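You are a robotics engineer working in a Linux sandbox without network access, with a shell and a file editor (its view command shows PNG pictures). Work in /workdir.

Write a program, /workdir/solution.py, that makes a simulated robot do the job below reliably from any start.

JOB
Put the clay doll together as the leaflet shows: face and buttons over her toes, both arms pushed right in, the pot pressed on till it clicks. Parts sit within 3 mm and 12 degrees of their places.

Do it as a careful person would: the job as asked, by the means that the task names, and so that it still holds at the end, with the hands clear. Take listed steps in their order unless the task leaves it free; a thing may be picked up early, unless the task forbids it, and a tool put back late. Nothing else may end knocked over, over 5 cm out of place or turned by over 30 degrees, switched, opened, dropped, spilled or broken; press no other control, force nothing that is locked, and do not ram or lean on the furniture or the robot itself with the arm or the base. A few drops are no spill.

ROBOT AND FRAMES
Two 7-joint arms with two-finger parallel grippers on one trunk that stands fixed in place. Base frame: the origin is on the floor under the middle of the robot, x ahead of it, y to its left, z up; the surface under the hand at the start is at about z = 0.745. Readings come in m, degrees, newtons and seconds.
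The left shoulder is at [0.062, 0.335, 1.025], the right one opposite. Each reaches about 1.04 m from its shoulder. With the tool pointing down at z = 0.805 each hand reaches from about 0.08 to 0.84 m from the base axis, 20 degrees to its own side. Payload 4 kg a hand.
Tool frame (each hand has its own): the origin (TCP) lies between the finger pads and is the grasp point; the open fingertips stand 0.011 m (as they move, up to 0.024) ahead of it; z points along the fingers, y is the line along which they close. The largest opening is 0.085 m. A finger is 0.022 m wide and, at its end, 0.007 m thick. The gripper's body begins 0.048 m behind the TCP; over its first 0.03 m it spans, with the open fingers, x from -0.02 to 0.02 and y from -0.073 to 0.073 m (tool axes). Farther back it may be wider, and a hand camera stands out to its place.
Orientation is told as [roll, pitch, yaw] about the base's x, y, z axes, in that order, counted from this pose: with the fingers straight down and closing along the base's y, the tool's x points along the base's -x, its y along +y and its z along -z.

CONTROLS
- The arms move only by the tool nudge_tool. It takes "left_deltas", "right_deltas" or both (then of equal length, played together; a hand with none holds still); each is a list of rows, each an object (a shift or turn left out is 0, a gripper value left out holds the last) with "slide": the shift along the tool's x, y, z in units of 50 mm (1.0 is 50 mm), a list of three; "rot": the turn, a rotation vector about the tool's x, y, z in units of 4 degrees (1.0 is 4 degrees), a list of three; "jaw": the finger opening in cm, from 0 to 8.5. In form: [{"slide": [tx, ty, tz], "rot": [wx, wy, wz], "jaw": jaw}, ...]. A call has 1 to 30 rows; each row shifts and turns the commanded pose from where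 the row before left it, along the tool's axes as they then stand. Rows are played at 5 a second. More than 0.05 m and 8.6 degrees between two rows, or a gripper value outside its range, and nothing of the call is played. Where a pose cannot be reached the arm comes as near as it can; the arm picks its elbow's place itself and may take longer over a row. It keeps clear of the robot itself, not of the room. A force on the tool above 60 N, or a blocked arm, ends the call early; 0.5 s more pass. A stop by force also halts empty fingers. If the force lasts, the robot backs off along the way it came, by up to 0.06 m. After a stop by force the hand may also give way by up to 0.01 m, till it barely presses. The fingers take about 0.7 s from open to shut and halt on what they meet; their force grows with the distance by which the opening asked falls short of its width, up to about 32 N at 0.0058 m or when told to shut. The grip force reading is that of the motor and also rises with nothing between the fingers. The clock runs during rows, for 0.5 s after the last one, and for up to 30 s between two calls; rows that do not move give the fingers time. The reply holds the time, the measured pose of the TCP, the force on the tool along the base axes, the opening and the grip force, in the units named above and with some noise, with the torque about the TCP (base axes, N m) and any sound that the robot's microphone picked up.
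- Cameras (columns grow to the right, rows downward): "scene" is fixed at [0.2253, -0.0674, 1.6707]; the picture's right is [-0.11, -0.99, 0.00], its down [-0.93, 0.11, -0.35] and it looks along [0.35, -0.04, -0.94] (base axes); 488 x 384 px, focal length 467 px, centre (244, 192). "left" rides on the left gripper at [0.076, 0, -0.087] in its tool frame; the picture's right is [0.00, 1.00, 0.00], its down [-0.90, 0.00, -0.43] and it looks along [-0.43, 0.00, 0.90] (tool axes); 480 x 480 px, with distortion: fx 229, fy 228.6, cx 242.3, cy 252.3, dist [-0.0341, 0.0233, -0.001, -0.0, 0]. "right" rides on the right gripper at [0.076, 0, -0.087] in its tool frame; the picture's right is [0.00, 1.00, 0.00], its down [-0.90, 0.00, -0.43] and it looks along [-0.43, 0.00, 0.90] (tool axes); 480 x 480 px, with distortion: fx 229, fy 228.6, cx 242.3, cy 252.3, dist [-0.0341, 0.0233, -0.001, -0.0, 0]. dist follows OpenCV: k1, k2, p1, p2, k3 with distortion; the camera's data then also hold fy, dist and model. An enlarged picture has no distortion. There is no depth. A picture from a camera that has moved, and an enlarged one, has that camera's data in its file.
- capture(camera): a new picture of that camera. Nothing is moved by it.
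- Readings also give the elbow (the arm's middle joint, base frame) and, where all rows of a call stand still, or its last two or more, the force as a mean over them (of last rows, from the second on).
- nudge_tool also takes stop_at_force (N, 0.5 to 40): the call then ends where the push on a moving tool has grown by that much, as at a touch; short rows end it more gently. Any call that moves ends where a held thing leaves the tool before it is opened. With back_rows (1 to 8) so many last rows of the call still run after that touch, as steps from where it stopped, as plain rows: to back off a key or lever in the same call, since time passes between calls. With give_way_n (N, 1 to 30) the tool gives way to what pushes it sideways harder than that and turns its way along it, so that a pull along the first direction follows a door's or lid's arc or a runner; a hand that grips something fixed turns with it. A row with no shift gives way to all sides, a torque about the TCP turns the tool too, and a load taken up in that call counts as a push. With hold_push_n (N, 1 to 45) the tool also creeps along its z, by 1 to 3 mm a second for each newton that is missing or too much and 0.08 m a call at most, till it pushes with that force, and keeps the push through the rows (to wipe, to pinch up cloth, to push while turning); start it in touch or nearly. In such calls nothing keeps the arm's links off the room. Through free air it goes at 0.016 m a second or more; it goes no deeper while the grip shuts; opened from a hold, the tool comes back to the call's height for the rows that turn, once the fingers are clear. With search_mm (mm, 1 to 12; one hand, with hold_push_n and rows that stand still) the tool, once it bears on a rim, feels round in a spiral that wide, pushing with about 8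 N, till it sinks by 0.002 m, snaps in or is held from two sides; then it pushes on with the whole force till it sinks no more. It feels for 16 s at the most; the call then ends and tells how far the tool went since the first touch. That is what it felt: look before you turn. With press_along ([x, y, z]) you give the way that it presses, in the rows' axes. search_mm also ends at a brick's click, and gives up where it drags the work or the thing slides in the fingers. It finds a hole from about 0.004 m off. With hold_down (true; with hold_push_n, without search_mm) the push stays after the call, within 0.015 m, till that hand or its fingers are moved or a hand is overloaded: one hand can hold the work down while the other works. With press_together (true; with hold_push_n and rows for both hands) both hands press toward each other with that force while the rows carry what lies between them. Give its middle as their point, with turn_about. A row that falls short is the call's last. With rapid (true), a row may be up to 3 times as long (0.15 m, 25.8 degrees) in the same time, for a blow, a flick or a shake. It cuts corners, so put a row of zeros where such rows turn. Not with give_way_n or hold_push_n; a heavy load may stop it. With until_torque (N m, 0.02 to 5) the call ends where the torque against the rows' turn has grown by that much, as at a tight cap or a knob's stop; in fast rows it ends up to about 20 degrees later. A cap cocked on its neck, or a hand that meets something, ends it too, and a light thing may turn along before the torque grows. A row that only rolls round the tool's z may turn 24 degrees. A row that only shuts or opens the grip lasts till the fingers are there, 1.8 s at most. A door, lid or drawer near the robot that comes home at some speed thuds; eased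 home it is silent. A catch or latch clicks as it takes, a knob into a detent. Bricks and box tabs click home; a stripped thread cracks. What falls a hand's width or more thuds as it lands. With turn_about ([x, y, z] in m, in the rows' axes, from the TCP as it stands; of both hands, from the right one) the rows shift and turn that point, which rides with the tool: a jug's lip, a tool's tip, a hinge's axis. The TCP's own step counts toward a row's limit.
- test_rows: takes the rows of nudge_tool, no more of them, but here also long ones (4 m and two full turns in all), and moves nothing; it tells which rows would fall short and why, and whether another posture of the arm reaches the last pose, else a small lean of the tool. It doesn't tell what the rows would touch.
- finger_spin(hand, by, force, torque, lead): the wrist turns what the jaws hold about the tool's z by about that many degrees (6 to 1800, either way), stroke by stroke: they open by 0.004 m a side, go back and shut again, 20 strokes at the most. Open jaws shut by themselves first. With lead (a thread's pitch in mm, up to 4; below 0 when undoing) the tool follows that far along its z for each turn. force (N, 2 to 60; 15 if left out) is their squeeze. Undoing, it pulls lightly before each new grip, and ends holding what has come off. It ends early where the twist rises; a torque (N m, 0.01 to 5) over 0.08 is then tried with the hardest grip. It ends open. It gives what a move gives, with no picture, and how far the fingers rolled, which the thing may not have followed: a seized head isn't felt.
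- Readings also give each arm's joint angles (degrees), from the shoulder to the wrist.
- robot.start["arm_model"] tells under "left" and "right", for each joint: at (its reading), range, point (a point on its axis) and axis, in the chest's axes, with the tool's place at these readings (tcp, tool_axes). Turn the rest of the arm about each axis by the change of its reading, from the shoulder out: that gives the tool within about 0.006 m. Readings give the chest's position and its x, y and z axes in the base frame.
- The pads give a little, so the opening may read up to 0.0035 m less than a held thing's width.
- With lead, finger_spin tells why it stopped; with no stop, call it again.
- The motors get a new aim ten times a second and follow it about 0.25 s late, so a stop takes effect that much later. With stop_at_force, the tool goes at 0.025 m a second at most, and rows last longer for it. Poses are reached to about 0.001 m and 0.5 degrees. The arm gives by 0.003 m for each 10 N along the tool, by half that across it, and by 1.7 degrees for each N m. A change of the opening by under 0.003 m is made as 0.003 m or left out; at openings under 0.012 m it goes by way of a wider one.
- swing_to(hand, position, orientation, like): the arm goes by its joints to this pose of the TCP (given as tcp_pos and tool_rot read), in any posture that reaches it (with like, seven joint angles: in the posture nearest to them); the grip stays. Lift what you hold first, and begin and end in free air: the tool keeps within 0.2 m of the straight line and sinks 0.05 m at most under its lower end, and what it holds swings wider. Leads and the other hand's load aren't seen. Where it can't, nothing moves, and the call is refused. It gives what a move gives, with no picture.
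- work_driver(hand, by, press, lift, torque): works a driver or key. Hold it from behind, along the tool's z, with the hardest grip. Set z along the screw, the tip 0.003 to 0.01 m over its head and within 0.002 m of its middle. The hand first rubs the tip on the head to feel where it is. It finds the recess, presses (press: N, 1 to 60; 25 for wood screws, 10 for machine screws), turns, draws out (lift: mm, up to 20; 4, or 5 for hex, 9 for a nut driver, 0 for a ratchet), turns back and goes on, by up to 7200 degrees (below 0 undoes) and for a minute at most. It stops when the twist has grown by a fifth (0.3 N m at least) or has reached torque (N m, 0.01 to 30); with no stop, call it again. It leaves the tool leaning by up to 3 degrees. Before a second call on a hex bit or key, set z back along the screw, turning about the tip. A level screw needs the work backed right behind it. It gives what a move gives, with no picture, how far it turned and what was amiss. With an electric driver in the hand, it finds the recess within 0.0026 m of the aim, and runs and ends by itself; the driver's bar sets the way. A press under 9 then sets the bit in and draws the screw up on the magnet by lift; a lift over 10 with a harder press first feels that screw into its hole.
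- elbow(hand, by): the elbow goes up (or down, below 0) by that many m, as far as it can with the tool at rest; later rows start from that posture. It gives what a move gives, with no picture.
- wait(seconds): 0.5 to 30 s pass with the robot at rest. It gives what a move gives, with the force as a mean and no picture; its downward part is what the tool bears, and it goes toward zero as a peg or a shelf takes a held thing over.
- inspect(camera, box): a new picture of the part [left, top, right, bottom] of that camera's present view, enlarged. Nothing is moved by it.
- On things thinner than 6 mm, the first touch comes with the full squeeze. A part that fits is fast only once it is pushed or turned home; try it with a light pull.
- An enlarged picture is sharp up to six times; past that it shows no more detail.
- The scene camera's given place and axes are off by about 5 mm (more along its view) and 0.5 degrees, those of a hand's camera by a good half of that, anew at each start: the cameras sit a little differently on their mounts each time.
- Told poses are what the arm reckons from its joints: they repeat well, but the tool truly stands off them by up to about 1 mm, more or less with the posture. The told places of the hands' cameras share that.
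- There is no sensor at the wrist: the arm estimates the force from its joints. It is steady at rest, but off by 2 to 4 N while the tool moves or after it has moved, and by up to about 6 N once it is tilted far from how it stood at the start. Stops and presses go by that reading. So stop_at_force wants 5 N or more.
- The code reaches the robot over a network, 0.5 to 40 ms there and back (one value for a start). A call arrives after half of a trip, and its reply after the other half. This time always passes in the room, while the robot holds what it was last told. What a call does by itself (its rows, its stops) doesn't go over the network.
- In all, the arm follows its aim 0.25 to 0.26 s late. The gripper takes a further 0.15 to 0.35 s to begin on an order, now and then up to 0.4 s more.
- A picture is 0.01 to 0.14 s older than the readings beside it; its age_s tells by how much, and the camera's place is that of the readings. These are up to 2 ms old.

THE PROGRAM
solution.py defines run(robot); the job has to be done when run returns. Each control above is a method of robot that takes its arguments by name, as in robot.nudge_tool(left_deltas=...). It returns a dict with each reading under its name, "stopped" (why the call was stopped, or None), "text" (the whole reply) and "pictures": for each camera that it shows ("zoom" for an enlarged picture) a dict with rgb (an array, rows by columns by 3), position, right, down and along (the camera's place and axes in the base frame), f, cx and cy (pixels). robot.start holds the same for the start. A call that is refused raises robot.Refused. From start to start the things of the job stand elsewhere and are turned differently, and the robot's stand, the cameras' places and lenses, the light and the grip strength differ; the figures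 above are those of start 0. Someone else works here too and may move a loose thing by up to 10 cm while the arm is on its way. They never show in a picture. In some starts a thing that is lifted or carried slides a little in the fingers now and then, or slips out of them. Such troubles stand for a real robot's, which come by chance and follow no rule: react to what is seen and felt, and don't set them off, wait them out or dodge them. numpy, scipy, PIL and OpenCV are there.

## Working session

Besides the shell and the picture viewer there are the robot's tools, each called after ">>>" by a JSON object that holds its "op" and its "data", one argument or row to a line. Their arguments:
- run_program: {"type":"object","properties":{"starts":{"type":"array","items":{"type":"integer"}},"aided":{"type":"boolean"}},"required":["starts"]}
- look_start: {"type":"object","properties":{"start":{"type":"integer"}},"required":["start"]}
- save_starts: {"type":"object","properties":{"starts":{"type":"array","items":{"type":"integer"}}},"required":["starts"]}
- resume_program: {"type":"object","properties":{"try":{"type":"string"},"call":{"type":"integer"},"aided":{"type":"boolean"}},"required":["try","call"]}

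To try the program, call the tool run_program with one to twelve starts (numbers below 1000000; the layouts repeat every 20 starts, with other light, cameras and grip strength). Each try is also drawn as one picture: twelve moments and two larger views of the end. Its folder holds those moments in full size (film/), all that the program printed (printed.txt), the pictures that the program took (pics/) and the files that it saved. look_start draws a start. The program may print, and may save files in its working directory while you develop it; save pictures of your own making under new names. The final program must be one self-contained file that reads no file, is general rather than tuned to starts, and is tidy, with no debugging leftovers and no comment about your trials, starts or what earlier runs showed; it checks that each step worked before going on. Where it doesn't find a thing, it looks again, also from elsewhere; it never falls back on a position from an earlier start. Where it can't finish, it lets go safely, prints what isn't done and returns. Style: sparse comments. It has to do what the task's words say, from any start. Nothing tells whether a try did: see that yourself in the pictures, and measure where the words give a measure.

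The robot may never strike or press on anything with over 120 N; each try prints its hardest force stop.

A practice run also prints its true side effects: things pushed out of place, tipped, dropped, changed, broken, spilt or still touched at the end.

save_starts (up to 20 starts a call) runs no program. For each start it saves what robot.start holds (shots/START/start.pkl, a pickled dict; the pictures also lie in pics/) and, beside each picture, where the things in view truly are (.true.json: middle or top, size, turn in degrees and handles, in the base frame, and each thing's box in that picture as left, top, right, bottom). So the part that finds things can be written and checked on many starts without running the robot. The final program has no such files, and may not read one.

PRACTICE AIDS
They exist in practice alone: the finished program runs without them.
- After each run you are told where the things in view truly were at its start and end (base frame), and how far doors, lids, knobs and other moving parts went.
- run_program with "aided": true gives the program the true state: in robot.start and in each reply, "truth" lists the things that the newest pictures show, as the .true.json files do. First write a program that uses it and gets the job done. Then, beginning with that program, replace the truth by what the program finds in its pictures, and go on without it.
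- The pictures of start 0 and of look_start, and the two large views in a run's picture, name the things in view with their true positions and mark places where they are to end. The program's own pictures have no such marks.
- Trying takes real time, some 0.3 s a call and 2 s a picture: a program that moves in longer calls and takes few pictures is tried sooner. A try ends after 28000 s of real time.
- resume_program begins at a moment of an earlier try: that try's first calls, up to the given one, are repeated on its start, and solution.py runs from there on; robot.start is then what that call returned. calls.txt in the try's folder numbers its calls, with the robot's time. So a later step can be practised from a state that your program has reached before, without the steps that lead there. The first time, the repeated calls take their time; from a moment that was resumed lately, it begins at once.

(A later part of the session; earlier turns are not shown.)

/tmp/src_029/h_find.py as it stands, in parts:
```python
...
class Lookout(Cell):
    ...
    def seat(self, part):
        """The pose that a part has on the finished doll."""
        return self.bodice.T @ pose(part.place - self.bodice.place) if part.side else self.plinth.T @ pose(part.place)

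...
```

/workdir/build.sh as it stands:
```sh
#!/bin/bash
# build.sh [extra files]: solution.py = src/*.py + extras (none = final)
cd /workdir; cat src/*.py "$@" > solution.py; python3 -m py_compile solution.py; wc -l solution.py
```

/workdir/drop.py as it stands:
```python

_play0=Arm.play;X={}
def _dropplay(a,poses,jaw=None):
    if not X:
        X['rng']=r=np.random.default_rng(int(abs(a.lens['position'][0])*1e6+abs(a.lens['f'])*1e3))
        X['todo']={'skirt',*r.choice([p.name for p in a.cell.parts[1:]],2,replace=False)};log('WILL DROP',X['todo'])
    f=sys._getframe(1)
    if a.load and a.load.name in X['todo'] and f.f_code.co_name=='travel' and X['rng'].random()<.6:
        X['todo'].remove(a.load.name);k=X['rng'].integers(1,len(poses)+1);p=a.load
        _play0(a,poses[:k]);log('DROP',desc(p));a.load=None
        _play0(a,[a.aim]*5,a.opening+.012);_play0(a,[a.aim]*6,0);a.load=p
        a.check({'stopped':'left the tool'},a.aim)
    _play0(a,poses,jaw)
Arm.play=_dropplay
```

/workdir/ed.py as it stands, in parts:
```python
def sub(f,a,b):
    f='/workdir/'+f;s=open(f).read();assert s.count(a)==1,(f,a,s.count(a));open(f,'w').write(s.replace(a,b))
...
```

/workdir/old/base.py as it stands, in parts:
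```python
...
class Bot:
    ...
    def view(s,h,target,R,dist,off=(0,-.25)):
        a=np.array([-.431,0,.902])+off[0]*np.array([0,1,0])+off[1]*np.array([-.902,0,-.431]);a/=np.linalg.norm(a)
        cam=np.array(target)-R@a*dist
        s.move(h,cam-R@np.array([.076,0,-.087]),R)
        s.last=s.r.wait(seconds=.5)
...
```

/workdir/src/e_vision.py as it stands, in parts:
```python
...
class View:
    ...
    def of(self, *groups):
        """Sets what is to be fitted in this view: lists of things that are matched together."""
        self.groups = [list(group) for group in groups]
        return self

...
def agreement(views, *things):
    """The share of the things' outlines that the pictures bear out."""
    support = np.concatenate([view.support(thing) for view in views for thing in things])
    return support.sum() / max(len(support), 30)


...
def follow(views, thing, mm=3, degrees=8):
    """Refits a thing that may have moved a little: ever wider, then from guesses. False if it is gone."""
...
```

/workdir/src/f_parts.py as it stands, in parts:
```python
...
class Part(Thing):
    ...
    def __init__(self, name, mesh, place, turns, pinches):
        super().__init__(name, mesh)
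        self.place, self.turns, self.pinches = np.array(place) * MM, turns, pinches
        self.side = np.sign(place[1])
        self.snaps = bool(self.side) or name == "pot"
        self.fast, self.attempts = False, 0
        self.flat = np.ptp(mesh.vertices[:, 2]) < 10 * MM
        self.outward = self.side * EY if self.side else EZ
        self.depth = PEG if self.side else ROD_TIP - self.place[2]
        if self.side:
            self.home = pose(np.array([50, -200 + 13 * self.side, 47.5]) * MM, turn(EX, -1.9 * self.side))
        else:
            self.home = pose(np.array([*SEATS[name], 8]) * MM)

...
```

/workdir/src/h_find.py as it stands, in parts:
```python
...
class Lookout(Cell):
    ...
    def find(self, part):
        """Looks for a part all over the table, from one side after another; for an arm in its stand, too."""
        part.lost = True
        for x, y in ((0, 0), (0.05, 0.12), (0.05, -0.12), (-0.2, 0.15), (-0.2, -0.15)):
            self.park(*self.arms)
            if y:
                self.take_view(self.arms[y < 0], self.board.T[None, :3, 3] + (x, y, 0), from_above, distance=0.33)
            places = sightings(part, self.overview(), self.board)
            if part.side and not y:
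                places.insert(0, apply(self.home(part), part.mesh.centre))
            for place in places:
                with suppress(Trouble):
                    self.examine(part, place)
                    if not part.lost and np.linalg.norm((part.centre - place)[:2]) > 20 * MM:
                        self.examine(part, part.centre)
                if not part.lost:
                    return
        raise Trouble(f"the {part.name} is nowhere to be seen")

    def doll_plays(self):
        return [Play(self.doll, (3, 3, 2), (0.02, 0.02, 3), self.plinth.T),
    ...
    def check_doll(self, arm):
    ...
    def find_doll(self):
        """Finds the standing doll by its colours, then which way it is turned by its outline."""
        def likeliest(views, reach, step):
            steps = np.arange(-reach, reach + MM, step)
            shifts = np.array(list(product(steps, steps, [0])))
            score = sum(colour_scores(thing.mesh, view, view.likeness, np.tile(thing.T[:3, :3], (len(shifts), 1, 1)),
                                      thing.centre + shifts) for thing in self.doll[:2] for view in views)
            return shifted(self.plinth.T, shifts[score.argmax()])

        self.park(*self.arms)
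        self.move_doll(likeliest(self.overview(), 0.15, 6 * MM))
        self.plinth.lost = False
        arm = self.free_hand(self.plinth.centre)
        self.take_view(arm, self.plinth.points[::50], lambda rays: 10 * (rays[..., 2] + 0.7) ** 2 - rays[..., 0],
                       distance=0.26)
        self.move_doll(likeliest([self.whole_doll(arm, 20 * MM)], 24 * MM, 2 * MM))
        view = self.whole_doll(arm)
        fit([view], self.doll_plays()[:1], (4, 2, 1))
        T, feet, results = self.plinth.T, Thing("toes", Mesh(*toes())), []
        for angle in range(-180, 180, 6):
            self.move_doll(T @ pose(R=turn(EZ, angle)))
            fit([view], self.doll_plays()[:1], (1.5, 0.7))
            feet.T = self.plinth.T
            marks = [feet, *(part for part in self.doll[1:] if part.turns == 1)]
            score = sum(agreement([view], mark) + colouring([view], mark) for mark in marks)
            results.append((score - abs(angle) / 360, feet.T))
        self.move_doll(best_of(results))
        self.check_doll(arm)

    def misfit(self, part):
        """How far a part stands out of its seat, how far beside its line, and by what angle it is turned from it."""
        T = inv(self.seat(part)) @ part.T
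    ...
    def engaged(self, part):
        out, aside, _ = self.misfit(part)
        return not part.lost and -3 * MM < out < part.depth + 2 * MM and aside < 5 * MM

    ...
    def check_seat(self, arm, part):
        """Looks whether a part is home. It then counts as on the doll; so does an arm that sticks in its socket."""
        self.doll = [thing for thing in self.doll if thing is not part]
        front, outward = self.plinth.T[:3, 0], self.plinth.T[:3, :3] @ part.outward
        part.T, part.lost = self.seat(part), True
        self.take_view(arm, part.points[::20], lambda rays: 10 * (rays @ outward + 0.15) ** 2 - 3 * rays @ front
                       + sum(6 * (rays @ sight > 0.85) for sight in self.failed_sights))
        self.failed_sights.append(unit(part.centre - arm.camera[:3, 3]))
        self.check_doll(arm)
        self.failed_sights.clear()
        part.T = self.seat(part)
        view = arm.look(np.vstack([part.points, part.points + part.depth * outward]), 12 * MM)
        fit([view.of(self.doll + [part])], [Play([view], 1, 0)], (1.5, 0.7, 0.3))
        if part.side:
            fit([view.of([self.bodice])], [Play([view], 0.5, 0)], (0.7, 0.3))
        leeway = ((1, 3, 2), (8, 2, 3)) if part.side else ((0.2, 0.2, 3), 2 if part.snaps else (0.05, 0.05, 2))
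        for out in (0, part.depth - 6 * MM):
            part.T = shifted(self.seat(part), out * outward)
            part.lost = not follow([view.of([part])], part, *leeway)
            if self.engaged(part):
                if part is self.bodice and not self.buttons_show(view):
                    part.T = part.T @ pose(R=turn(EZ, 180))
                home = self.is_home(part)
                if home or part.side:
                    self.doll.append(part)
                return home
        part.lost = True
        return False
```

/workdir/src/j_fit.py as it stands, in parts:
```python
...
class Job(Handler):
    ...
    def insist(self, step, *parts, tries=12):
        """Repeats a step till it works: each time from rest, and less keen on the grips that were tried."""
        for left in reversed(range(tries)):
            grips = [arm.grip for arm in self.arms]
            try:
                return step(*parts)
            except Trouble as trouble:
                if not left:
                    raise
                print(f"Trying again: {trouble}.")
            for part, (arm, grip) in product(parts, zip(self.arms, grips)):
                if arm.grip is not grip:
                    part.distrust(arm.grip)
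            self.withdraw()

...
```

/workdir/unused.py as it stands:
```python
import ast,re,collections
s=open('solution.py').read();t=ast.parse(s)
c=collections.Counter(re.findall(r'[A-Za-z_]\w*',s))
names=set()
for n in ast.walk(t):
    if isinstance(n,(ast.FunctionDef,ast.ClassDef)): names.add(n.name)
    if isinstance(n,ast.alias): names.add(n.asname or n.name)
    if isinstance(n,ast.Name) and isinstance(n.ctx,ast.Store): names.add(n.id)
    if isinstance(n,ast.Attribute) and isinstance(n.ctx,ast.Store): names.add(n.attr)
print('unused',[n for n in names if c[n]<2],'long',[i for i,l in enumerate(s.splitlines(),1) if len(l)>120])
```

```bash
tail -16 /tmp/bash_jobs.1000/3d1474826847/stdout
```

```text
[ 0.58 -0.13  0.76] [ 0.63 -0.03  0.83] [ 0.63 -0.03  0.75]
raised arm [-0.99  0.13  0.01] [[4, 43], [6, 19], [2, 37], [14, 37], [10, 21], [11, 37]] [4.6, 4.9, 5.6, 5.8, 6.9]
raised arm [-0.   -0.96  0.26] [[1323, 1589], [1226, 1420], [1512, 1701], [1015, 1234], [1209, 1304], [1314, 1547]] [7.7, 13.8, 16.4, 20.4, 22.4, 22.5]
raised arm [-0.   -0.33 -0.94] [[2548, 2702], [2076, 2175], [2593, 2644], [3125, 3182], [3266, 3335], [2707, 2738]] [8.0, 21.6, 30.0, 38.3, 50.4, 58.5]
raised arm [0.97 0.24 0.03] [[20, 54], [4, 18], [0, 10], [6, 18], [4, 12], [32, 58]] [5.3, 5.4, 5.5, 5.8, 5.9, 7.1]
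lowered arm [ 0.75  0.35 -0.56] [[0, 5], [18, 36], [23, 51], [54, 76], [0, 0], [33, 59]] [5.8, 6.8, 7.0, 8.4, 9.2]
lowered arm [ 0.82  0.3  -0.49] [[46, 83], [20, 37], [3, 24], [4, 22], [68, 102], [11, 34]] [5.1, 5.4, 5.9, 7.2, 8.2, 8.9]
lowered arm [-0.43 -0.84  0.33] [[0, 4], [0, 0], [0, 16], [12, 34], [8, 24], [20, 50]] [4.5, 4.6, 4.7, 4.9, 5.2, 7.3]
9558 2.8528525829315186
[np.int64(0), np.int64(24)] 1.0716702938079834
5 13.057613849639893
right az -101 tilt 5 cam -0.1 0.07 0.012
right az -23 tilt 8 cam -0.1 -0.09 0.012
right az 102 tilt 8 cam 0.1 -0.11 0.012
right az 97 tilt 7 cam 0.1 -0.11 0.012
right az -98 tilt 5 cam 0.1 -0.07 0.012
```

```bash
cd /workdir && sed -i "s/X\['todo'\]={'skirt',\*r.choice(\[p.name for p in a.cell.parts\[1:\]\],2,replace=False)}/X['todo']={'necklace',r.choice(['raised arm','lowered arm'])}/" drop.py && grep todo drop.py | head -1 && ./build.sh && python3 unused.py; ./build.sh dbg.py drop.py; cat sm
```

```text
        X['todo']={'necklace',r.choice(['raised arm','lowered arm'])};log('WILL DROP',X['todo'])
2153 solution.py
unused ['run'] long []
2282 solution.py
#!/bin/bash
# sm NNN: summary of the end of each start of a run
for d in /workdir/runs/$1_start*; do f=$d/log.txt; [ -f $f ] || continue; echo "== $(basename $d) $(grep -c TROUBLE $f) troubles, $(grep -c HAND_OVER $f) handovers"; (grep gain $f | tail -1; grep SEAT $f | tail -2 | cut -d' ' -f4- | tr '\n' ' '; echo) | sed -E 's/ +/ /g; s/\[ /[/g; s/ \]/]/g; s/^\[[0-9]+ [0-9]+s\] //'; done
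```

>>> {"op": "run_program", "data": {
  "starts": [4,10,17,7],
  "aided": true
}}

```text
start 4: the program ran to its end; ended at 2255 s after 1171 calls; force stops 0; side effects: none; picture: runs/048_start4/film.png
truly, at the start (base frame, m): doll skirt middle [0.578, 0.09, 0.788], turned -90.0 degrees; doll belt middle [0.473, 0.17, 0.767], turned -90.0 degrees; doll bodice middle [0.578, 0.17, 0.779], turned -90.0 degrees; doll necklace middle [0.473, 0.09, 0.766], turned -90.0 degrees; doll head middle [0.635, -0.11, 0.772], turned 95.0 degrees; head pad middle [0.473, -0.24, 0.766], turned -90.0 degrees; raised arm middle [0.578, -0.214, 0.83], turned -90.0 degrees; lowered arm middle [0.57, -0.253, 0.789], turned -90.0 degrees; doll pot middle [0.514, -0.132, 0.767], turned -101.0 degrees; doll plinth middle [0.528, -0.035, 0.835], turned -90.0 degrees; orange t-shirt middle [0.671, 0.404, 0.777], its own corners (two of the hem, then the upper outer ends) [[0.592, 0.4, 0.746], [0.664, 0.408, 0.746], [0.72, 0.306, 0.746], [0.616, 0.481, 0.746]], the middle of its top edge [0.755, 0.382, 0.75], 20% lying open; doll board middle [0.528, -0.035, 0.778], turned -90.0 degrees; doll leaflet middle [0.801, 0.031, 0.878], turned -95.0 degrees
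truly, at the end (base frame, m): doll skirt middle [0.531, -0.04, 0.794], turned -89.0 degrees; doll belt middle [0.531, -0.04, 0.823], turned -89.0 degrees; doll bodice middle [0.531, -0.04, 0.843], turned -89.0 degrees; doll necklace middle [0.531, -0.04, 0.862], turned 91.0 degrees; doll head middle [0.535, -0.04, 0.883], turned -89.0 degrees; raised arm middle [0.531, -0.017, 0.876], turned -92.0 degrees; lowered arm middle [0.524, -0.063, 0.835], turned -85.0 degrees; doll pot middle [0.531, -0.041, 0.92], turned -112.0 degrees; orange t-shirt middle [0.671, 0.404, 0.777], its own corners (two of the hem, then the upper outer ends) [[0.592, 0.4, 0.746], [0.664, 0.408, 0.746], [0.72, 0.306, 0.746], [0.616, 0.481, 0.746]], the middle of its top edge [0.755, 0.382, 0.75], 20% lying open; doll plinth middle [0.531, -0.041, 0.835], turned -89.0 degrees; doll board middle [0.528, -0.035, 0.778], turned -90.0 degrees
the necklace slipped out of the fingers. | the necklace isn't where it was. | the necklace isn't where it was. | the necklace isn't where it was. | the raised arm slipped out of the fingers. | the left hand has no free way. | the raised arm's peg won't go in. | The doll is together. 3310s cpu 495s 349MB

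start 10: the program ran to its end; ended at 8379 s after 2606 calls; force stops 0; side effects: dl collar on the floor; picture: runs/048_start10/film.png
truly, at the start (base frame, m): doll skirt middle [0.678, 0.09, 0.788], turned -90.0 degrees; doll belt middle [0.573, 0.17, 0.767], turned -90.0 degrees; doll bodice middle [0.678, 0.17, 0.779], turned -90.0 degrees; doll necklace middle [0.573, 0.09, 0.766], turned -90.0 degrees; doll head middle [0.723, -0.033, 0.772], turned 175.0 degrees; head pad middle [0.573, -0.24, 0.766], turned -90.0 degrees; raised arm middle [0.678, -0.214, 0.83], turned -90.0 degrees; lowered arm middle [0.67, -0.253, 0.789], turned -90.0 degrees; doll pot middle [0.767, -0.185, 0.76], turned 93.0 degrees; doll plinth middle [0.628, -0.035, 0.835], turned -90.0 degrees; doll board middle [0.628, -0.035, 0.778], turned -90.0 degrees
truly, at the end (base frame, m): doll skirt middle [0.628, -0.034, 0.794], turned -90.0 degrees; doll belt middle [0.628, -0.034, 0.823], turned -89.0 degrees; doll bodice middle [0.628, -0.034, 0.843], turned -91.0 degrees; doll head middle [0.633, -0.034, 0.876], turned -89.0 degrees; head pad middle [0.573, -0.24, 0.766], turned -90.0 degrees; raised arm middle [0.678, -0.214, 0.83], turned -90.0 degrees; lowered arm middle [0.67, -0.253, 0.789], turned -90.0 degrees; doll pot middle [0.767, -0.185, 0.759], turned 94.0 degrees; doll plinth middle [0.628, -0.034, 0.835], turned -89.0 degrees; doll board middle [0.628, -0.035, 0.778], turned -90.0 degrees; orange t-shirt middle [0.772, 0.405, 0.776], its own corners (two of the hem, then the upper outer ends) [[0.691, 0.4, 0.746], [0.764, 0.408, 0.746], [0.82, 0.306, 0.746], [0.716, 0.482, 0.746]], the middle of its top edge [0.855, 0.381, 0.75], 20%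 lying open
nowhere to be seen. | the necklace is nowhere to be seen. | the head isn't on the doll. | the head is nowhere to be seen. | the head is nowhere to be seen. | the head is nowhere to be seen. | the head is nowhere to be seen. | the head is nowhere to be seen. | the head is nowhere to be seen. | the head is nowhere to be seen. | the head is nowhere to be seen. | the head is nowhere to be seen. | the head is nowhere to be seen. | Not done: head, pad, pot, raised arm, lowered arm (the head is nowhere 8250s cpu 2315s 351MB

start 17: the program ran to its end; ended at 2387 s after 1194 calls; force stops 0; side effects: none; picture: runs/048_start17/film.png
truly, at the start (base frame, m): doll skirt middle [0.678, 0.09, 0.788], turned -90.0 degrees; doll belt middle [0.573, 0.17, 0.767], turned -90.0 degrees; doll bodice middle [0.678, 0.17, 0.779], turned -90.0 degrees; doll necklace middle [0.573, 0.09, 0.766], turned -90.0 degrees; doll head middle [0.378, 0.167, 0.761], turned 3.0 degrees; head pad middle [0.573, -0.24, 0.766], turned -90.0 degrees; raised arm middle [0.678, -0.214, 0.83], turned -90.0 degrees; lowered arm middle [0.67, -0.253, 0.789], turned -90.0 degrees; doll pot middle [0.726, -0.094, 0.767], turned -173.0 degrees; doll plinth middle [0.628, -0.035, 0.835], turned -90.0 degrees; doll board middle [0.628, -0.035, 0.778], turned -90.0 degrees; orange t-shirt middle [0.771, 0.404, 0.777], its own corners (two of the hem, then the upper outer ends) [[0.692, 0.4, 0.746], [0.764, 0.408, 0.746], [0.82, 0.306, 0.746], [0.716, 0.481, 0.746]], the middle of its top edge [0.855, 0.382, 0.75], 20% lying open; doll leaflet middle [0.891, -0.101, 0.878], turned -92.0 degrees
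truly, at the end (base frame, m): doll skirt middle [0.628, -0.035, 0.794], turned -88.0 degrees; doll belt middle [0.628, -0.035, 0.823], turned -88.0 degrees; doll bodice middle [0.627, -0.035, 0.843], turned -88.0 degrees; doll necklace middle [0.627, -0.035, 0.862], turned -88.0 degrees; doll head middle [0.632, -0.035, 0.883], turned -88.0 degrees; raised arm middle [0.628, -0.012, 0.876], turned -91.0 degrees; lowered arm middle [0.62, -0.058, 0.835], turned -88.0 degrees; doll pot middle [0.627, -0.036, 0.92], turned -166.0 degrees; doll plinth middle [0.627, -0.036, 0.835], turned -88.0 degrees; doll board middle [0.628, -0.035, 0.778], turned -90.0 degrees; orange t-shirt middle [0.771, 0.404, 0.777], its own corners (two of the hem, then the upper outer ends) [[0.692, 0.4, 0.746], [0.764, 0.408, 0.746], [0.82, 0.306, 0.746], [0.716, 0.481, 0.746]], the middle of its top edge [0.855, 0.382, 0.75], 20% lying open
the necklace slipped out of the fingers. | the raised arm slipped out of the fingers. | the raised arm isn't on the doll. | the raised arm isn't where it was. | the right hand has no free way. | the raised arm's peg won't go in. | The doll is together. 3481s cpu 534s 357MB

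start 7: the program ran to its end; ended at 1640 s after 926 calls; force stops 0; side effects: none; picture: runs/048_start7/film.png
truly, at the start (base frame, m): doll skirt middle [0.528, 0.04, 0.788], turned -90.0 degrees; doll belt middle [0.423, 0.12, 0.767], turned -90.0 degrees; doll bodice middle [0.528, 0.12, 0.779], turned -90.0 degrees; doll necklace middle [0.423, 0.04, 0.766], turned -90.0 degrees; doll head middle [0.619, -0.228, 0.762], turned -156.0 degrees; head pad middle [0.423, -0.29, 0.766], turned -90.0 degrees; raised arm middle [0.528, -0.264, 0.83], turned -90.0 degrees; lowered arm middle [0.52, -0.303, 0.789], turned -90.0 degrees; doll pot middle [0.638, -0.13, 0.759], turned -94.0 degrees; orange t-shirt middle [0.621, 0.355, 0.777], its own corners (two of the hem, then the upper outer ends) [[0.542, 0.35, 0.746], [0.614, 0.358, 0.746], [0.67, 0.256, 0.746], [0.566, 0.432, 0.746]], the middle of its top edge [0.705, 0.332, 0.75], 20% lying open; doll plinth middle [0.478, -0.085, 0.835], turned -90.0 degrees; doll board middle [0.478, -0.085, 0.778], turned -90.0 degrees; doll leaflet middle [0.746, -0.087, 0.878], turned -90.0 degrees
truly, at the end (base frame, m): doll skirt middle [0.479, -0.084, 0.794], turned -91.0 degrees; doll belt middle [0.479, -0.084, 0.823], turned -91.0 degrees; doll bodice middle [0.479, -0.084, 0.843], turned -92.0 degrees; doll necklace middle [0.479, -0.084, 0.862], turned -92.0 degrees; doll head middle [0.484, -0.084, 0.883], turned -92.0 degrees; head pad middle [0.479, -0.084, 0.903], turned -92.0 degrees; raised arm middle [0.481, -0.061, 0.876], turned -94.0 degrees; lowered arm middle [0.471, -0.106, 0.835], turned -92.0 degrees; doll pot middle [0.479, -0.084, 0.92], turned 132.0 degrees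; orange t-shirt middle [0.621, 0.355, 0.777], its own corners (two of the hem, then the upper outer ends) [[0.542, 0.35, 0.746], [0.614, 0.358, 0.746], [0.67, 0.256, 0.746], [0.566, 0.432, 0.746]], the middle of its top edge [0.705, 0.332, 0.75], 20% lying open; doll plinth middle [0.479, -0.084, 0.835], turned -92.0 degrees; doll board middle [0.478, -0.085, 0.778], turned -90.0 degrees
the necklace slipped out of the fingers. | the raised arm slipped out of the fingers. | The doll is together. 2291s cpu 309s 364MB
```

```bash
cd /workdir; grep -n "TROUBLE\|SEAT\|DROP\|SAVED" runs/048_start10/log.txt | cut -c1-220 | head -70; cat dbg.py | head -130
```

```text
1:[0 0s] WILL DROP {'necklace', np.str_('lowered arm')}
38:[75 121s] === SAVED survey
91:[147 230s] SEAT skirt True [-0.05  0.08  1.76]
92:[147 230s] === SAVED skirt
140:[215 332s] SEAT belt True [-0.11  0.05  0.38]
141:[215 332s] === SAVED belt
187:[282 433s] SEAT bodice True [0.09 0.13 2.17]
188:[282 433s] === SAVED bodice
198:[302 481s] DROP necklace [625.68   3.07 925.91] [0.13 0.3  0.57] TRUE d[-0.3   0.06  0.41] yaw 1.0 tilt 0
201:[305 486s] TROUBLE in play : the necklace slipped out of the fingers
209:[313 509s] SEAT necklace False [48.7   0.16  0.93]
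284:[451 968s] TROUBLE in find : the necklace is nowhere to be seen
291:[459 997s] SEAT necklace False [48.15  0.04  0.24]
364:[588 1423s] TROUBLE in find : the necklace is nowhere to be seen
371:[594 1448s] SEAT necklace False [58.53  0.3   1.96]
448:[717 1883s] TROUBLE in find : the necklace is nowhere to be seen
455:[723 1908s] SEAT necklace False [40.68  0.16  1.02]
530:[845 2324s] TROUBLE in find : the necklace is nowhere to be seen
537:[851 2348s] SEAT necklace False [41.14  0.45  4.3 ]
613:[976 2774s] TROUBLE in find : the necklace is nowhere to be seen
619:[982 2799s] SEAT necklace True [1.29 0.   0.15]
620:[982 2799s] === SAVED necklace
662:[1048 2920s] SEAT head False [38.95  0.09  0.7 ]
663:[1048 2920s] TROUBLE in put_on : the head isn't on the doll
670:[1053 2938s] SEAT head False [46.14  0.03  0.18]
750:[1183 3422s] TROUBLE in find : the head is nowhere to be seen
757:[1189 3448s] SEAT head False [47.21  0.04  0.37]
837:[1320 3920s] TROUBLE in find : the head is nowhere to be seen
844:[1326 3947s] SEAT head False [47.03  0.02  0.08]
923:[1466 4428s] TROUBLE in find : the head is nowhere to be seen
930:[1472 4453s] SEAT head False [39.55  0.13  1.03]
1009:[1609 4938s] TROUBLE in find : the head is nowhere to be seen
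1016:[1614 4960s] SEAT head False [40.15  0.09  0.71]
1093:[1752 5429s] TROUBLE in find : the head is nowhere to be seen
1100:[1758 5456s] SEAT head False [41.8   0.1   1.02]
1177:[1898 5922s] TROUBLE in find : the head is nowhere to be seen
1184:[1903 5944s] SEAT head False [39.06  0.23  2.4 ]
1263:[2047 6434s] TROUBLE in find : the head is nowhere to be seen
1270:[2053 6459s] SEAT head False [40.08  0.3   3.97]
1347:[2182 6910s] TROUBLE in find : the head is nowhere to be seen
1354:[2188 6935s] SEAT head False [41.82  0.04  0.32]
1433:[2329 7411s] TROUBLE in find : the head is nowhere to be seen
1440:[2334 7433s] SEAT head False [39.65  0.28  1.25]
1517:[2466 7890s] TROUBLE in find : the head is nowhere to be seen
1524:[2472 7915s] SEAT head False [40.16  0.02  0.13]
1601:[2604 8363s] TROUBLE in find : the head is nowhere to be seen

# ---- development only
import resource,time,pickle,traceback,sys
np.set_printoptions(precision=2,suppress=True,linewidth=200)
D=dict(cell=None,n=0,calls=0,verbose=0,pics=1,truth={})
def log(*a): print(f"[{D['calls']} {D['cell'].readings['time']:.0f}s]",*a,flush=True)
def ypr(T): return Rotation.from_matrix(T[:3,:3]).as_euler('xyz',degrees=True)
def draw(v):
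    im=(255*(v.rgb[...,::-1]/255.)**.75).astype(np.uint8).copy()
    for g in v.groups:
      for t in g:
        for p,o in zip(v.project(v.outline(t)[0]),v.support(t)): cv2.circle(im,tuple(np.rint(p*8).astype(int)),6,(0,255,0) if o else (255,255,0),-1,cv2.LINE_AA,3)
    return im
def shot(views,tag):
    if not D['pics']: return
    ims=[cv2.resize(draw(v),(480,480)) for v in views];cols=min(len(ims),6);ims+=[ims[0]*0]*(-len(ims)%cols)
    cv2.imwrite(f"d{D['calls']:04d}_{D['n']:03d}_{tag.replace(' ','_')}.jpg",np.vstack([np.hstack(ims[k:k+cols]) for k in range(0,len(ims),cols)]));D['n']+=1
def tru(t):
    for n,x in D['truth'].items():
        if n.endswith(t.name): return f"TRUE d{(t.centre-x['centre'])*1000} yaw {x['yaw']+90} tilt {x['tilt']}"
    return ''
def desc(t): return f"{t.name} {t.T[:3,3]*1000} {ypr(t.T)} {tru(t)}"
def wrap(owner,name,after=None,before=None):
    f=owner[name] if isinstance(owner,dict) else getattr(owner,name)
    def g(*a,**k):
        if before: before(*a,**k)
        try: r=f(*a,**k)
        except Trouble as e:
            if not hasattr(e,'told'): e.told=1;log('TROUBLE in',name,':',e);D['args']=[x for x in a if isinstance(x,np.ndarray)];save_state(D['cell'],'')
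            raise
        if after: after(r,*a,**k)
        return r
    if isinstance(owner,dict): owner[name]=g
    else: setattr(owner,name,g)
wrap(Cell,'__init__',lambda r,s,*a:D.update(cell=s))
def _call(r,s,c,**k):
    D['calls']+=1
    for t in r.get('truth') or []: D['truth'][t['name']]=t
    ex={k:v for k,v in r.items() if k=='heard' or 'reach' in k or k=='stopped' and v}
    if ex: log('  !',c,ex)
wrap(Cell,'call',_call)
def _play(r,a,poses,jaw=None):
    if D['verbose'] or np.abs(a.force).max()>9 and sys._getframe(3).f_code.co_name not in('step','close_in') or sys._getframe(3).f_code.co_name=='draw_out' and np.abs(a.force).max()>4.5: log('   ',a.name[0],sys._getframe(2).f_code.co_name,len(poses),a.tool[:3,3]*1000,'off',(a.tool[:3,3]-a.aim[:3,3])*1000,f'{gap(a.tool,a.aim)[1]:.1f}','F',a.force,'w',a.opening)
wrap(Arm,'play',_play)
def _travel(r,s,a,goal):
    q=a.chain.postures(goal[None]);z=goal[:3,2]
    if D['verbose']>=0: log('  travel',a.name,goal[:3,3]*1000,f'az {np.degrees(np.arctan2(z[1],z[0])):.0f} tilt {np.degrees(np.arccos(-z[2])):.0f} cam {goal[2,0]:.1f}',np.degrees(a.joints).round(),np.degrees(q[0][0]-a.joints).round(),q[1])
wrap(Cell,'travel',_travel)
wrap(Cell,'take_view')
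def _present(r,views,t):
    log('present' if r else 'ABSENT',f'{agreement(views,t):.2f} {colouring(views,t):.2f}',desc(t));shot(views,t.name)
wrap(globals(),'present',_present)
wrap(globals(),'sightings',lambda r,t,views,l:(log('sightings',t.name,np.array(r)*1000),shot(views,'over')))
wrap(Lookout,'calibrate',lambda r,s,a:(log('trim',a.name,a.trim[:3,3]*1000,ypr(a.trim),np.array([agreement([v],g[0]) for v in r for g in v.groups])),shot(r,'fingers')))
wrap(Lookout,'inspect_kit',lambda r,s,f:[log('trim',a.name,a.trim[:3,3]*1000,ypr(a.trim)) for a in s.arms]+[])
wrap(Lookout,'find_leaflet',lambda r,s,views:(log(desc(s.board),desc(s.leaflet)),shot([v.of([s.leaflet],[s.board]) for v in views],'leaflet')))
def _rel(r,f,now,*k):
    if not now: return
    s=f.job;p=f.part;R=inv(s.seat(p))@p.T;views=f.own_views+f.side_views+now
    log('  REL',R[:3,3]*1000,ypr(R),'doll',ypr(s.plinth.T)[2].round(1),tru(s.plinth));shot(views,'rel')
wrap(Fitting,'fit_views',_rel)
def _step(r,f,way,offset=0,steering=0):
    a=f.arm;m=(a.tool-f.station(f.out))[:3,3]*1000;x=''
    if f.part.side and D['truth']:
        b,p=D['truth']['doll bodice'],D['truth'][f.part.name];x=f"bod {(b['centre']-f.job.parts[2].centre)*1000} t{b['tilt']} rel {np.subtract(p['centre'],b['centre'])*1000} H {f.helper.force} tilt {p['tilt']} yaw {p['yaw']-b['yaw']:.0f} w {a.opening*1000:.1f} by {(b['centre']-f.job.parts[2].centre)[1]*1000:.0f}"
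    log(f'   out {f.out*1000:.1f} push {f.push:.1f} miss',m.round(1),f'{gap(a.tool,f.station(0))[1]:.1f} F',a.force,x)
wrap(Fitting,'step',_step)
def _close(r,q,way,wiggle=0):
    j=q.job;x='';T=D['truth']
    if T:
        b=T['doll bodice'];x=f"t{b['tilt']} y{b['yaw']+90:.0f} "+' '.join(f"{np.subtract(T[n]['centre'],b['centre'])*1000} t{T[n]['tilt']} y{T[n]['yaw']-b['yaw']:.0f}" for n in('raised arm','lowered arm') if np.linalg.norm(np.subtract(T[n]['centre'],b['centre']))<.07)
    log(f"   gain {q.gain*1000:.1f} push {q.push:.1f}{'~' if wiggle else ''}",*((q.tips-q.start)*1000).round(1),*[f'{a.opening*1000:.1f}' for a in j.arms],x)
wrap(Squeeze,'close_in',_close)
def _grasp(s,a,p,g,w,play):
    z=(p.T@g)[:3,2];log('GRASP',p.name,a.name,f'az {np.degrees(np.arctan2(z[1],z[0])):.0f} tilt {np.degrees(np.arccos(-z[2])):.0f}','axis',g[:3,1],'centre in tool',apply(inv(g),p.mesh.centre)*1000)
wrap(Handler,'grasp',lambda r,s,a,*k:log('  shut',a.opening,a.force),_grasp)
import glob,os
def save_state(j,tag):
    st=dict(start=j.robot.start,readings={k:v for k,v in j.readings.items() if k!='pictures'},things={t.name:(t.T,t.lost) for t in (j.board,j.leaflet,j.plinth,*j.parts)},
      doll=[t.name for t in j.doll],arms=[(a.aim,a.trim,a.gains,a.load and a.load.name,a.grip) for a in j.arms],calls=D['calls'],truth=D['truth'],args=D.get('args'))
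    pickle.dump(st,open(f"state_{D['calls']}.pkl",'wb'));tag and log('=== SAVED',tag)
class Proxy:
    def __init__(s,r,start): s.r,s.start=r,start
    def __getattr__(s,k): return getattr(s.r,k)
def restore(st,robot):
    j=Job0(Proxy(robot,st['start']));j.readings.update(st['readings']);by={t.name:t for t in (j.board,j.leaflet,j.plinth,*j.parts)}
    for n,(T,l) in st['things'].items(): by[n].T,by[n].lost=T,l
    j.doll=[by[n] for n in st['doll']]
    for a,(a.aim,a.trim,a.gains,l,a.grip) in zip(j.arms,st['arms']): a.load=by.get(l);a.free_force=a.force;a.rest_beyond(0.27+a.side*j.board.T[1,3])
    D.update(calls=st['calls'],truth=st['truth']);j.survey=lambda:None
    return j
wrap(Job,'survey',lambda r,j:save_state(j,'survey'))
wrap(Job,'put_on',lambda r,j,p:D.get('saved')==D['calls'] or (save_state(j,p.name),D.update(saved=D['calls'])))
Job0=Job
def Job(robot):
    s=robot.start
    if s['time']<1: return Job0(robot)
    for f in sorted(glob.glob('/workdir/runs/*/state_*.pkl'),key=os.path.getmtime)[::-1]:
        st=pickle.load(open(f,'rb'));r=st['readings']
        if abs(r['time']-s['time'])<3 and all(np.abs(np.subtract(r[h+'_joint angles'],s[h+'_joint angles'])).max()<0.5 for h in HANDS):
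            print('restored',f);return restore(st,robot)
    raise SystemExit('no state')
wrap(Lookout,'check_seat',lambda r,s,a,p:log('SEAT',p.name,r,np.array(s.misfit(p))*[1000,1000,1]))
wrap(Handler,'take_off',lambda r,*a:log('TAKEN OFF',r));wrap(Lookout,'doll_shift',lambda r,s,v:(log('  shift',r if r is None else r*1000),r is None and shot([v],'shift')))
for n in('put_down','hand_over','find','find_doll'): wrap(Job0,n,None,lambda *a,n=n:log('>>>',n.upper()))
wrap(Job0,'put_on');wrap(Fitting,'carry_out')
wrap(Fitting,'brace',lambda r,f:log('  braced',f.helper.opening,f.helper.force,f.arm.force))
run0=run
def run(robot):
    t=time.time();out=sys.stdout;sys.stdout=open('log.txt','w')
    try: run0(robot)
    except Exception: traceback.print_exc(file=sys.stdout);raise
    finally:
        sys.stdout.close();sys.stdout=out
        print(' | '.join(l.strip()[:70].replace('Trying again: ','') for l in open('log.txt') if l[0] not in '[ ')[-500:],f'{time.time()-t:.0f}s cpu {time.process_time():.0f}s {resource.getrusage(0).ru_maxrss//1024}MB')
```

```bash
cd /workdir && ./build.sh && sed -n 614,620p runs/048_start10/log.txt | cut -c1-200; ls runs/048_start10/d0982*; grep -n "def present" -B2 -A32 src/e_vision.py; for n in belt necklace pad pot head; do echo $n; for f in runs/04[4-8]_start*/log.txt runs/040_start*/log.txt; do grep -B1 "SEAT $n True" $f | grep present | awk '{printf "%s/%s ",$4,$5}'; done; echo; done
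```

```text
2153 solution.py
Trying again: the necklace is nowhere to be seen.
[978 2790s]   travel right [ 450.   -304.15 1040.  ] az 75 tilt 20 cam 0.3 [-44.  13. -38.  99. -13.  69.  86.] [ 8. -1.  8.  0. -2. -1.  1.] [0.]
[980 2799s]   travel right [553.97 -34.34 905.52] az 0 tilt 55 cam -0.8 [ 30.  40. -30. 118. 110.  60.  38.] [ 3. -1.  4.  0. -0. -3. -1.] [0.]
[981 2799s] present 0.82 0.90 plinth [628.4  -33.03 753.5 ] [0.06 0.05 0.9 ] TRUE d[ 0.47  0.89 -1.5 ] yaw 1.0 tilt 0
[982 2799s] present 0.38 0.70 necklace [628.49 -33.14 858.79] [0.06 0.05 0.75] TRUE d[ 687.49 -269.14  851.29] yaw 75.0 tilt 90
[982 2799s] SEAT necklace True [1.29 0.   0.15]
[982 2799s] === SAVED necklace
runs/048_start10/d0982_173_necklace.jpg
174-
175-
176:def present(views, thing):
177-    edges = agreement(views, thing)
178-    return edges > 0.35 and edges + 0.5 * colouring(views, thing) > 0.65
179-
180-
181-class Play:
182-    """How far some things or views may shift (mm) and turn (degrees) together: in a frame, or each in its own."""
183-
184-    def __init__(self, members, mm, degrees, frame=None):
185-        self.members, self.frame = list(members), frame
186-        self.spread = np.concatenate([np.ones(3) * mm * MM, np.radians(np.ones(3) * degrees)]) + 1e-7
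187-
188-    def slopes(self, member, points, gradients):
189-        if member not in self.members:
190-            return np.zeros((len(points), 6))
191-        F = member.T if self.frame is None else self.frame
192-        return np.hstack([gradients @ F[:3, :3], np.cross(points - F[:3, 3], gradients) @ F[:3, :3]])
193-
194-    def move(self, step):
195-        for member in self.members:
196-            F = member.T if self.frame is None else self.frame
197-            T = F @ twist(step) @ inv(F) @ member.T
198-            member.T = pose(T[:3, 3], Rotation.from_matrix(T[:3, :3]).as_matrix())
199-
200-
201-def misfits(view, group, plays, reach):
202-    """For points of a group's outline: how the plays move them, their distance from an edge, its weight and noise."""
203-    outlines = [view.outline(thing) for thing in group]
204-    points, normals = (np.vstack(pieces) for pieces in zip(*outlines))
205-    if len(points) < 15:
206-        return None
207-    pixels = view.project(points)
208-    scale = (points - view.T[:3, 3]) @ view.T[:3, 2] / view.f
belt
0.80/0.96 0.87/0.93 0.83/0.96 0.85/0.96 0.93/0.96 0.91/0.95 0.88/0.96 0.83/0.95 0.83/0.96 0.87/0.97 0.85/0.96 0.85/0.96 0.82/0.96 0.80/0.95 0.85/0.96 0.89/0.96 0.82/0.96 0.78/0.96 0.80/0.96 0.85/0.97 0.83/0.96 0.80/0.93 0.85/0.96 0.81/0.97 0.86/0.98 0.79/0.96 0.79/0.96 0.86/0.94 0.91/0.98 0.87/0.97 0.84/0.96 0.90/0.96 0.89/0.96 0.80/0.93 
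necklace
0.80/0.89 0.82/0.91 0.77/0.89 0.71/0.91 0.71/0.87 0.85/0.92 0.72/0.85 0.70/0.91 0.75/0.88 0.81/0.78 0.72/0.91 0.75/0.97 0.74/0.91 0.71/0.91 0.80/0.86 0.77/0.91 0.65/0.89 0.72/0.92 0.73/0.94 0.73/0.91 0.38/0.70 0.75/0.91 0.79/0.88 0.75/0.85 0.70/0.91 0.75/0.90 0.74/0.88 0.79/0.92 0.68/0.86 0.72/0.88 0.72/0.88 0.71/0.94 
pad
0.88/0.28 0.92/0.30 0.88/0.29 0.81/0.27 0.94/0.27 0.93/0.75 0.90/0.25 0.91/0.29 0.91/0.28 0.93/0.30 0.92/0.29 0.91/0.72 0.86/0.28 0.87/0.75 0.96/0.28 0.89/0.27 0.94/0.30 0.88/0.75 0.85/0.77 0.86/0.72 0.87/0.29 0.88/0.72 0.89/0.74 0.79/0.74 0.90/0.28 0.89/0.29 0.87/0.27 0.95/0.24 0.92/0.27 0.95/0.28 0.90/0.73 
pot
0.85/0.55 0.93/0.53 0.87/0.54 0.91/0.53 0.93/0.40 0.91/0.48 0.91/0.50 0.91/0.51 0.94/0.51 0.90/0.52 0.87/0.75 0.91/0.76 0.91/0.53 0.75/0.55 0.78/0.51 0.94/0.52 0.85/0.51 0.77/0.50 0.94/0.44 0.90/0.44 0.93/0.54 0.84/0.46 0.92/0.54 0.93/0.52 0.91/0.52 0.69/0.46 0.87/0.79 0.88/0.78 0.91/0.58 0.92/0.56 0.88/0.75 0.89/0.79 0.92/0.50 0.94/0.48 0.83/0.57 0.91/0.58 0.76/0.54 0.90/0.74 0.86/0.80 0.87/0.81 0.88/0.81 0.89/0.79 0.92/0.78 0.90/0.53 0.79/0.54 0.90/0.76 0.92/0.76 0.90/0.76 0.89/0.79 0.90/0.73 0.81/0.76 0.93/0.61 0.90/0.54 0.90/0.53 0.89/0.50 0.89/0.53 0.87/0.54 0.91/0.56 0.93/0.54 0.90/0.47 0.93/0.48 0.87/0.58 0.94/0.54 0.89/0.72 0.83/0.78 
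head
0.74/0.70 0.81/0.69 0.77/0.60 0.85/0.68 0.83/0.68 0.80/0.70 0.81/0.67 0.82/0.66 0.83/0.69 0.82/0.72 0.79/0.68 0.82/0.69 0.72/0.69 0.74/0.69 0.84/0.70 0.84/0.73 0.77/0.74 0.75/0.66 0.80/0.71 0.83/0.70 0.80/0.66 0.80/0.72 0.81/0.67 0.86/0.69 0.78/0.74 0.78/0.70 0.82/0.68 0.82/0.70 0.80/0.65 0.74/0.70 0.82/0.68 
```

```bash
cd /workdir && for n in skirt belt bodice necklace head pad pot "raised arm" "lowered arm"; do echo -n "$n: "; for f in runs/03[3-9]_start*/log.txt runs/04*_start*/log.txt; do grep -B1 "SEAT $n True" $f | grep present | awk '{print $4}'; done | sort -n | head -6 | tr '\n' ' '; echo; done; grep -c "Trying again.*nowhere" runs/03[3-9]_start*/log.txt runs/04*_start*/log.txt | grep -v ":0"; grep -n "TROUBLE\|DROP\|SAVED\|GRASP\|necklace" runs/048_start4/log.txt | sed -n '/DROP neck/,/SAVED neck/p' | cut -c1-190 | head -50
```

```text
skirt: 0.63 0.65 0.65 0.69 0.71 0.73 
belt: 0.78 0.78 0.79 0.79 0.79 0.80 
bodice: 0.57 0.62 0.62 0.64 0.65 0.65 
necklace: 0.38 0.63 0.63 0.63 0.65 0.67 
head: 0.65 0.67 0.69 0.70 0.71 0.72 
pad: 0.79 0.80 0.81 0.82 0.83 0.84 
pot: 0.69 0.73 0.75 0.76 0.77 0.77 
raised arm: 0.77 0.79 0.79 0.79 0.80 0.80 
lowered arm: 0.78 0.78 0.79 0.79 0.80 0.80 
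runs/034_start36/log.txt:7
runs/046_start160/log.txt:7
runs/047_start1/log.txt:10
runs/048_start10/log.txt:15
200:[305 479s] DROP necklace [509.08  57.63 837.83] [0.26 0.45 0.38] TRUE d[ 0.1   0.61 -0.67] yaw 1.0 tilt 1
202:[308 484s] TROUBLE in play : the necklace slipped out of the fingers
203:Trying again: the necklace slipped out of the fingers.
208:[316 506s] ABSENT 0.27 0.58 necklace [527.47 -36.98 859.38] [-0.01  0.01  1.14] TRUE d[ 20.47 -95.98 104.88] yaw 0.0 tilt 0
209:[316 506s] present 0.41 0.91 necklace [527.5  -36.85 910.63] [0.03 0.03 0.25] TRUE d[ 20.51 -95.85 156.13] yaw 0.0 tilt 0
210:[316 506s] SEAT necklace False [53.65  0.02  0.07]
211:[316 506s] GRASP necklace right az 90 tilt 60 axis [1. 0. 0.] centre in tool [-8.17  0.   20.94]
213:[322 531s] ABSENT 0.17 0.16 necklace [527.79 -37.39 910.57] [ 0.04  0.03 -0.3 ] TRUE d[ 20.8  -96.39 156.07] yaw 0.0 tilt 0
214:[324 534s] TROUBLE in grasp : the necklace isn't where it was
215:Trying again: the necklace isn't where it was.
219:[330 547s] present 0.67 0.04 necklace [527.47 -36.71 850.24] [-0.05  0.04  0.57] TRUE d[ 20.47 -95.71  95.74] yaw 0.0 tilt 0
220:[330 547s] present 0.38 0.91 necklace [527.39 -36.84 909.7 ] [ 0.03  0.03 -0.12] TRUE d[ 20.4  -95.84 155.2 ] yaw 0.0 tilt 0
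221:[330 547s] SEAT necklace False [52.6   0.03  0.36]
222:[330 547s] GRASP necklace right az 90 tilt 36 axis [1. 0. 0.] centre in tool [-7.89  0.   21.25]
224:[335 570s] ABSENT 0.31 0.05 necklace [526.78 -37.34 909.64] [0.45 0.11 4.03] TRUE d[ 19.79 -96.37 155.14] yaw 0.0 tilt 0
225:[337 573s] TROUBLE in grasp : the necklace isn't where it was
226:Trying again: the necklace isn't where it was.
230:[343 586s] ABSENT 0.24 0.61 necklace [527.04 -36.89 859.66] [ 0.04 -0.03  1.43] TRUE d[ 20.03 -95.89 105.16] yaw 0.0 tilt 0
231:[343 586s] present 0.41 0.93 necklace [527.44 -36.7  909.92] [-0.03  0.02  1.44] TRUE d[ 20.44 -95.7  155.42] yaw 0.0 tilt 0
232:[343 586s] SEAT necklace False [52.8   0.14  1.07]
233:[343 586s] GRASP necklace right az 1 tilt 36 axis [-0. -1. -0.] centre in tool [-7.89  0.   21.25]
235:[349 610s] ABSENT 0.35 0.06 necklace [526.54 -36.52 909.92] [-0.02  0.03  1.15] TRUE d[ 19.54 -95.52 155.42] yaw 0.0 tilt 0
236:[351 614s] TROUBLE in grasp : the necklace isn't where it was
237:Trying again: the necklace isn't where it was.
241:[358 632s] present 0.73 0.00 necklace [527.5  -36.37 850.32] [ 0.01 -0.01  0.31] TRUE d[ 20.5  -95.37  95.82] yaw 0.0 tilt 0
242:[358 632s] ABSENT 0.34 0.92 necklace [527.28 -36.76 907.96] [0.04 0.03 0.1 ] TRUE d[ 20.29 -95.77 153.46] yaw 0.0 tilt 0
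243:[358 632s] SEAT necklace False [50.73  0.02  0.16]
246:[362 640s] sightings necklace [[ 507.5   60.   753.5]
251:[367 654s] present 0.88 0.94 necklace [506.97  59.29 754.48] [  -0.4     0.05 -179.92] TRUE d[-0.03  0.27 -0.02] yaw 0.0 tilt 0
252:[367 654s] GRASP necklace left az 83 tilt 0 axis [-1. -0. -0.] centre in tool [ 7.3   0.   21.44]
254:[371 682s] present 0.91 0.96 necklace [506.26  58.15 754.76] [ -0.37   0.06 179.89] TRUE d[-0.75 -0.87  0.26] yaw 0.0 tilt 0
255:[373 684s] present 0.92 0.84 necklace [506.27  58.42 754.85] [ -0.35   0.06 179.86] TRUE d[-0.74 -0.6   0.35] yaw 0.0 tilt 0
257:[381 693s] present 0.89 0.84 necklace [506.29  58.6  780.31] [ -0.38  -0.05 179.81] TRUE d[-0.71 -0.42  0.81] yaw 0.0 tilt 0
262:[395 714s] present 0.79 0.87 necklace [528.64 -72.77 924.43] [0.71 0.45 0.25] TRUE d[-0.33  0.18 -0.07] yaw 181.0 tilt 1
264:[395 714s] present 0.86 0.87 necklace [528.65 -72.9  924.62] [0.57 0.43 0.67] TRUE d[-0.33  0.07  0.12] yaw 181.0 tilt 1
265:[401 722s] present 0.87 0.84 necklace [527.36 -34.55 919.1 ] [ 0.05 -0.3   0.95] TRUE d[ 0.34  0.45 -0.4 ] yaw 181.0 tilt 0
267:[401 722s] present 0.89 0.83 necklace [527.38 -34.72 919.38] [-0.1  -0.27  1.08] TRUE d[ 0.36  0.28 -0.12] yaw 181.0 tilt 0
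290:[432 764s] present 0.79 0.88 necklace [527.37 -37.1  857.09] [ 0.05  0.01 -0.02] TRUE d[-0.63 -2.1  -1.41] yaw 181.0 tilt 0
291:[432 764s] SEAT necklace True [0.2  0.38 0.35]
292:[432 764s] === SAVED necklace
```

```bash
cd /workdir && cat > e.py <<'EOF'
from ed import *
sub('src/h_find.py','''        self.check_doll(arm)
        self.failed_sights.clear()
        part.T = self.seat(part)
''','''        self.check_doll(arm)
        part.T = self.seat(part)
''')
sub('src/h_find.py','''            part.lost = not follow([view.of([part])], part, *leeway)
            if self.engaged(part):
''','''            part.lost = not follow([view.of([part])], part, *leeway) or agreement([view], part) < 0.48
            if self.engaged(part):
                self.failed_sights.clear()
''')
sub('src/h_find.py','''        part.lost = True
        for x, y in ((0, 0),''','''        part.lost = True
        part.searches += 1
        for x, y in ((0, 0),''')
sub('src/h_find.py','''                if not part.lost:
                    return
''','''                if not part.lost:
                    part.searches = 0
                    self.failed_sights.clear()
                    return
''')
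sub('src/f_parts.py','self.fast, self.attempts = False, 0','self.fast, self.attempts, self.searches = False, 0, 0')
sub('src/j_fit.py','''                if not left:
                    raise''','''                if not left or any(part.searches > 3 for part in parts):
                    raise''')
EOF
python3 e.py && ./build.sh && python3 unused.py && md5sum solution.py && cp solution.py solution_049.py && grep -n "def follow" -A22 src/e_vision.py
```

```text
2156 solution.py
unused ['run'] long []
f762cde58b49ecbdd9dafc00cbe407e5  solution.py
238:def follow(views, thing, mm=3, degrees=8):
239-    """Refits a thing that may have moved a little: ever wider, then from guesses. False if it is gone."""
240-    start, results, rng = thing.T, [], np.random.default_rng(0)
241-    small = [view.reduced(2).of([thing]) for view in views]
242-    for k, reaches in enumerate([(), (3, 2, 1), (8, 4, 2, 1.5, 1)] + [(3, 2, 1)] * 25):
243-        thing.T = start if k < 3 else best_of(results)
244-        play = Play([thing], mm, degrees, pose(thing.centre))
245-        play.move(0.6 * play.spread * rng.normal(size=6) * (k >= 3))
246-        fit(small, [play], reaches)
247-        fit(views, [Play([thing], np.divide(mm, 2), np.divide(degrees, 2), pose(thing.centre))], (1, 0.5, 0.3))
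248-        results.append((agreement(views, thing) - 0.012 * min(k, 4), thing.T))
249-        if results[-1][0] > 0.78:
250-            break
251-    thing.T = min(best_of(results) @ spins(thing.pleats), key=lambda T: gap(T, start)[1])
252-    return present(views, thing)
253-
254-
255-def colour_scores(mesh, view, maps, R, centres):
256-    """For many poses of a mesh (axes and centre): the area that shows the right colour, less that which doesn't."""
257-    points, colours, sides, shown = mesh.looks
258-    toward = np.einsum("ni,nij->nj", unit(view.T[:3, 3] - centres), R)
259-    blend = np.maximum(0, toward @ sides.T - 0.93)
260-    pixels = view.project(points @ R.transpose(0, 2, 1) + centres[:, None])
```

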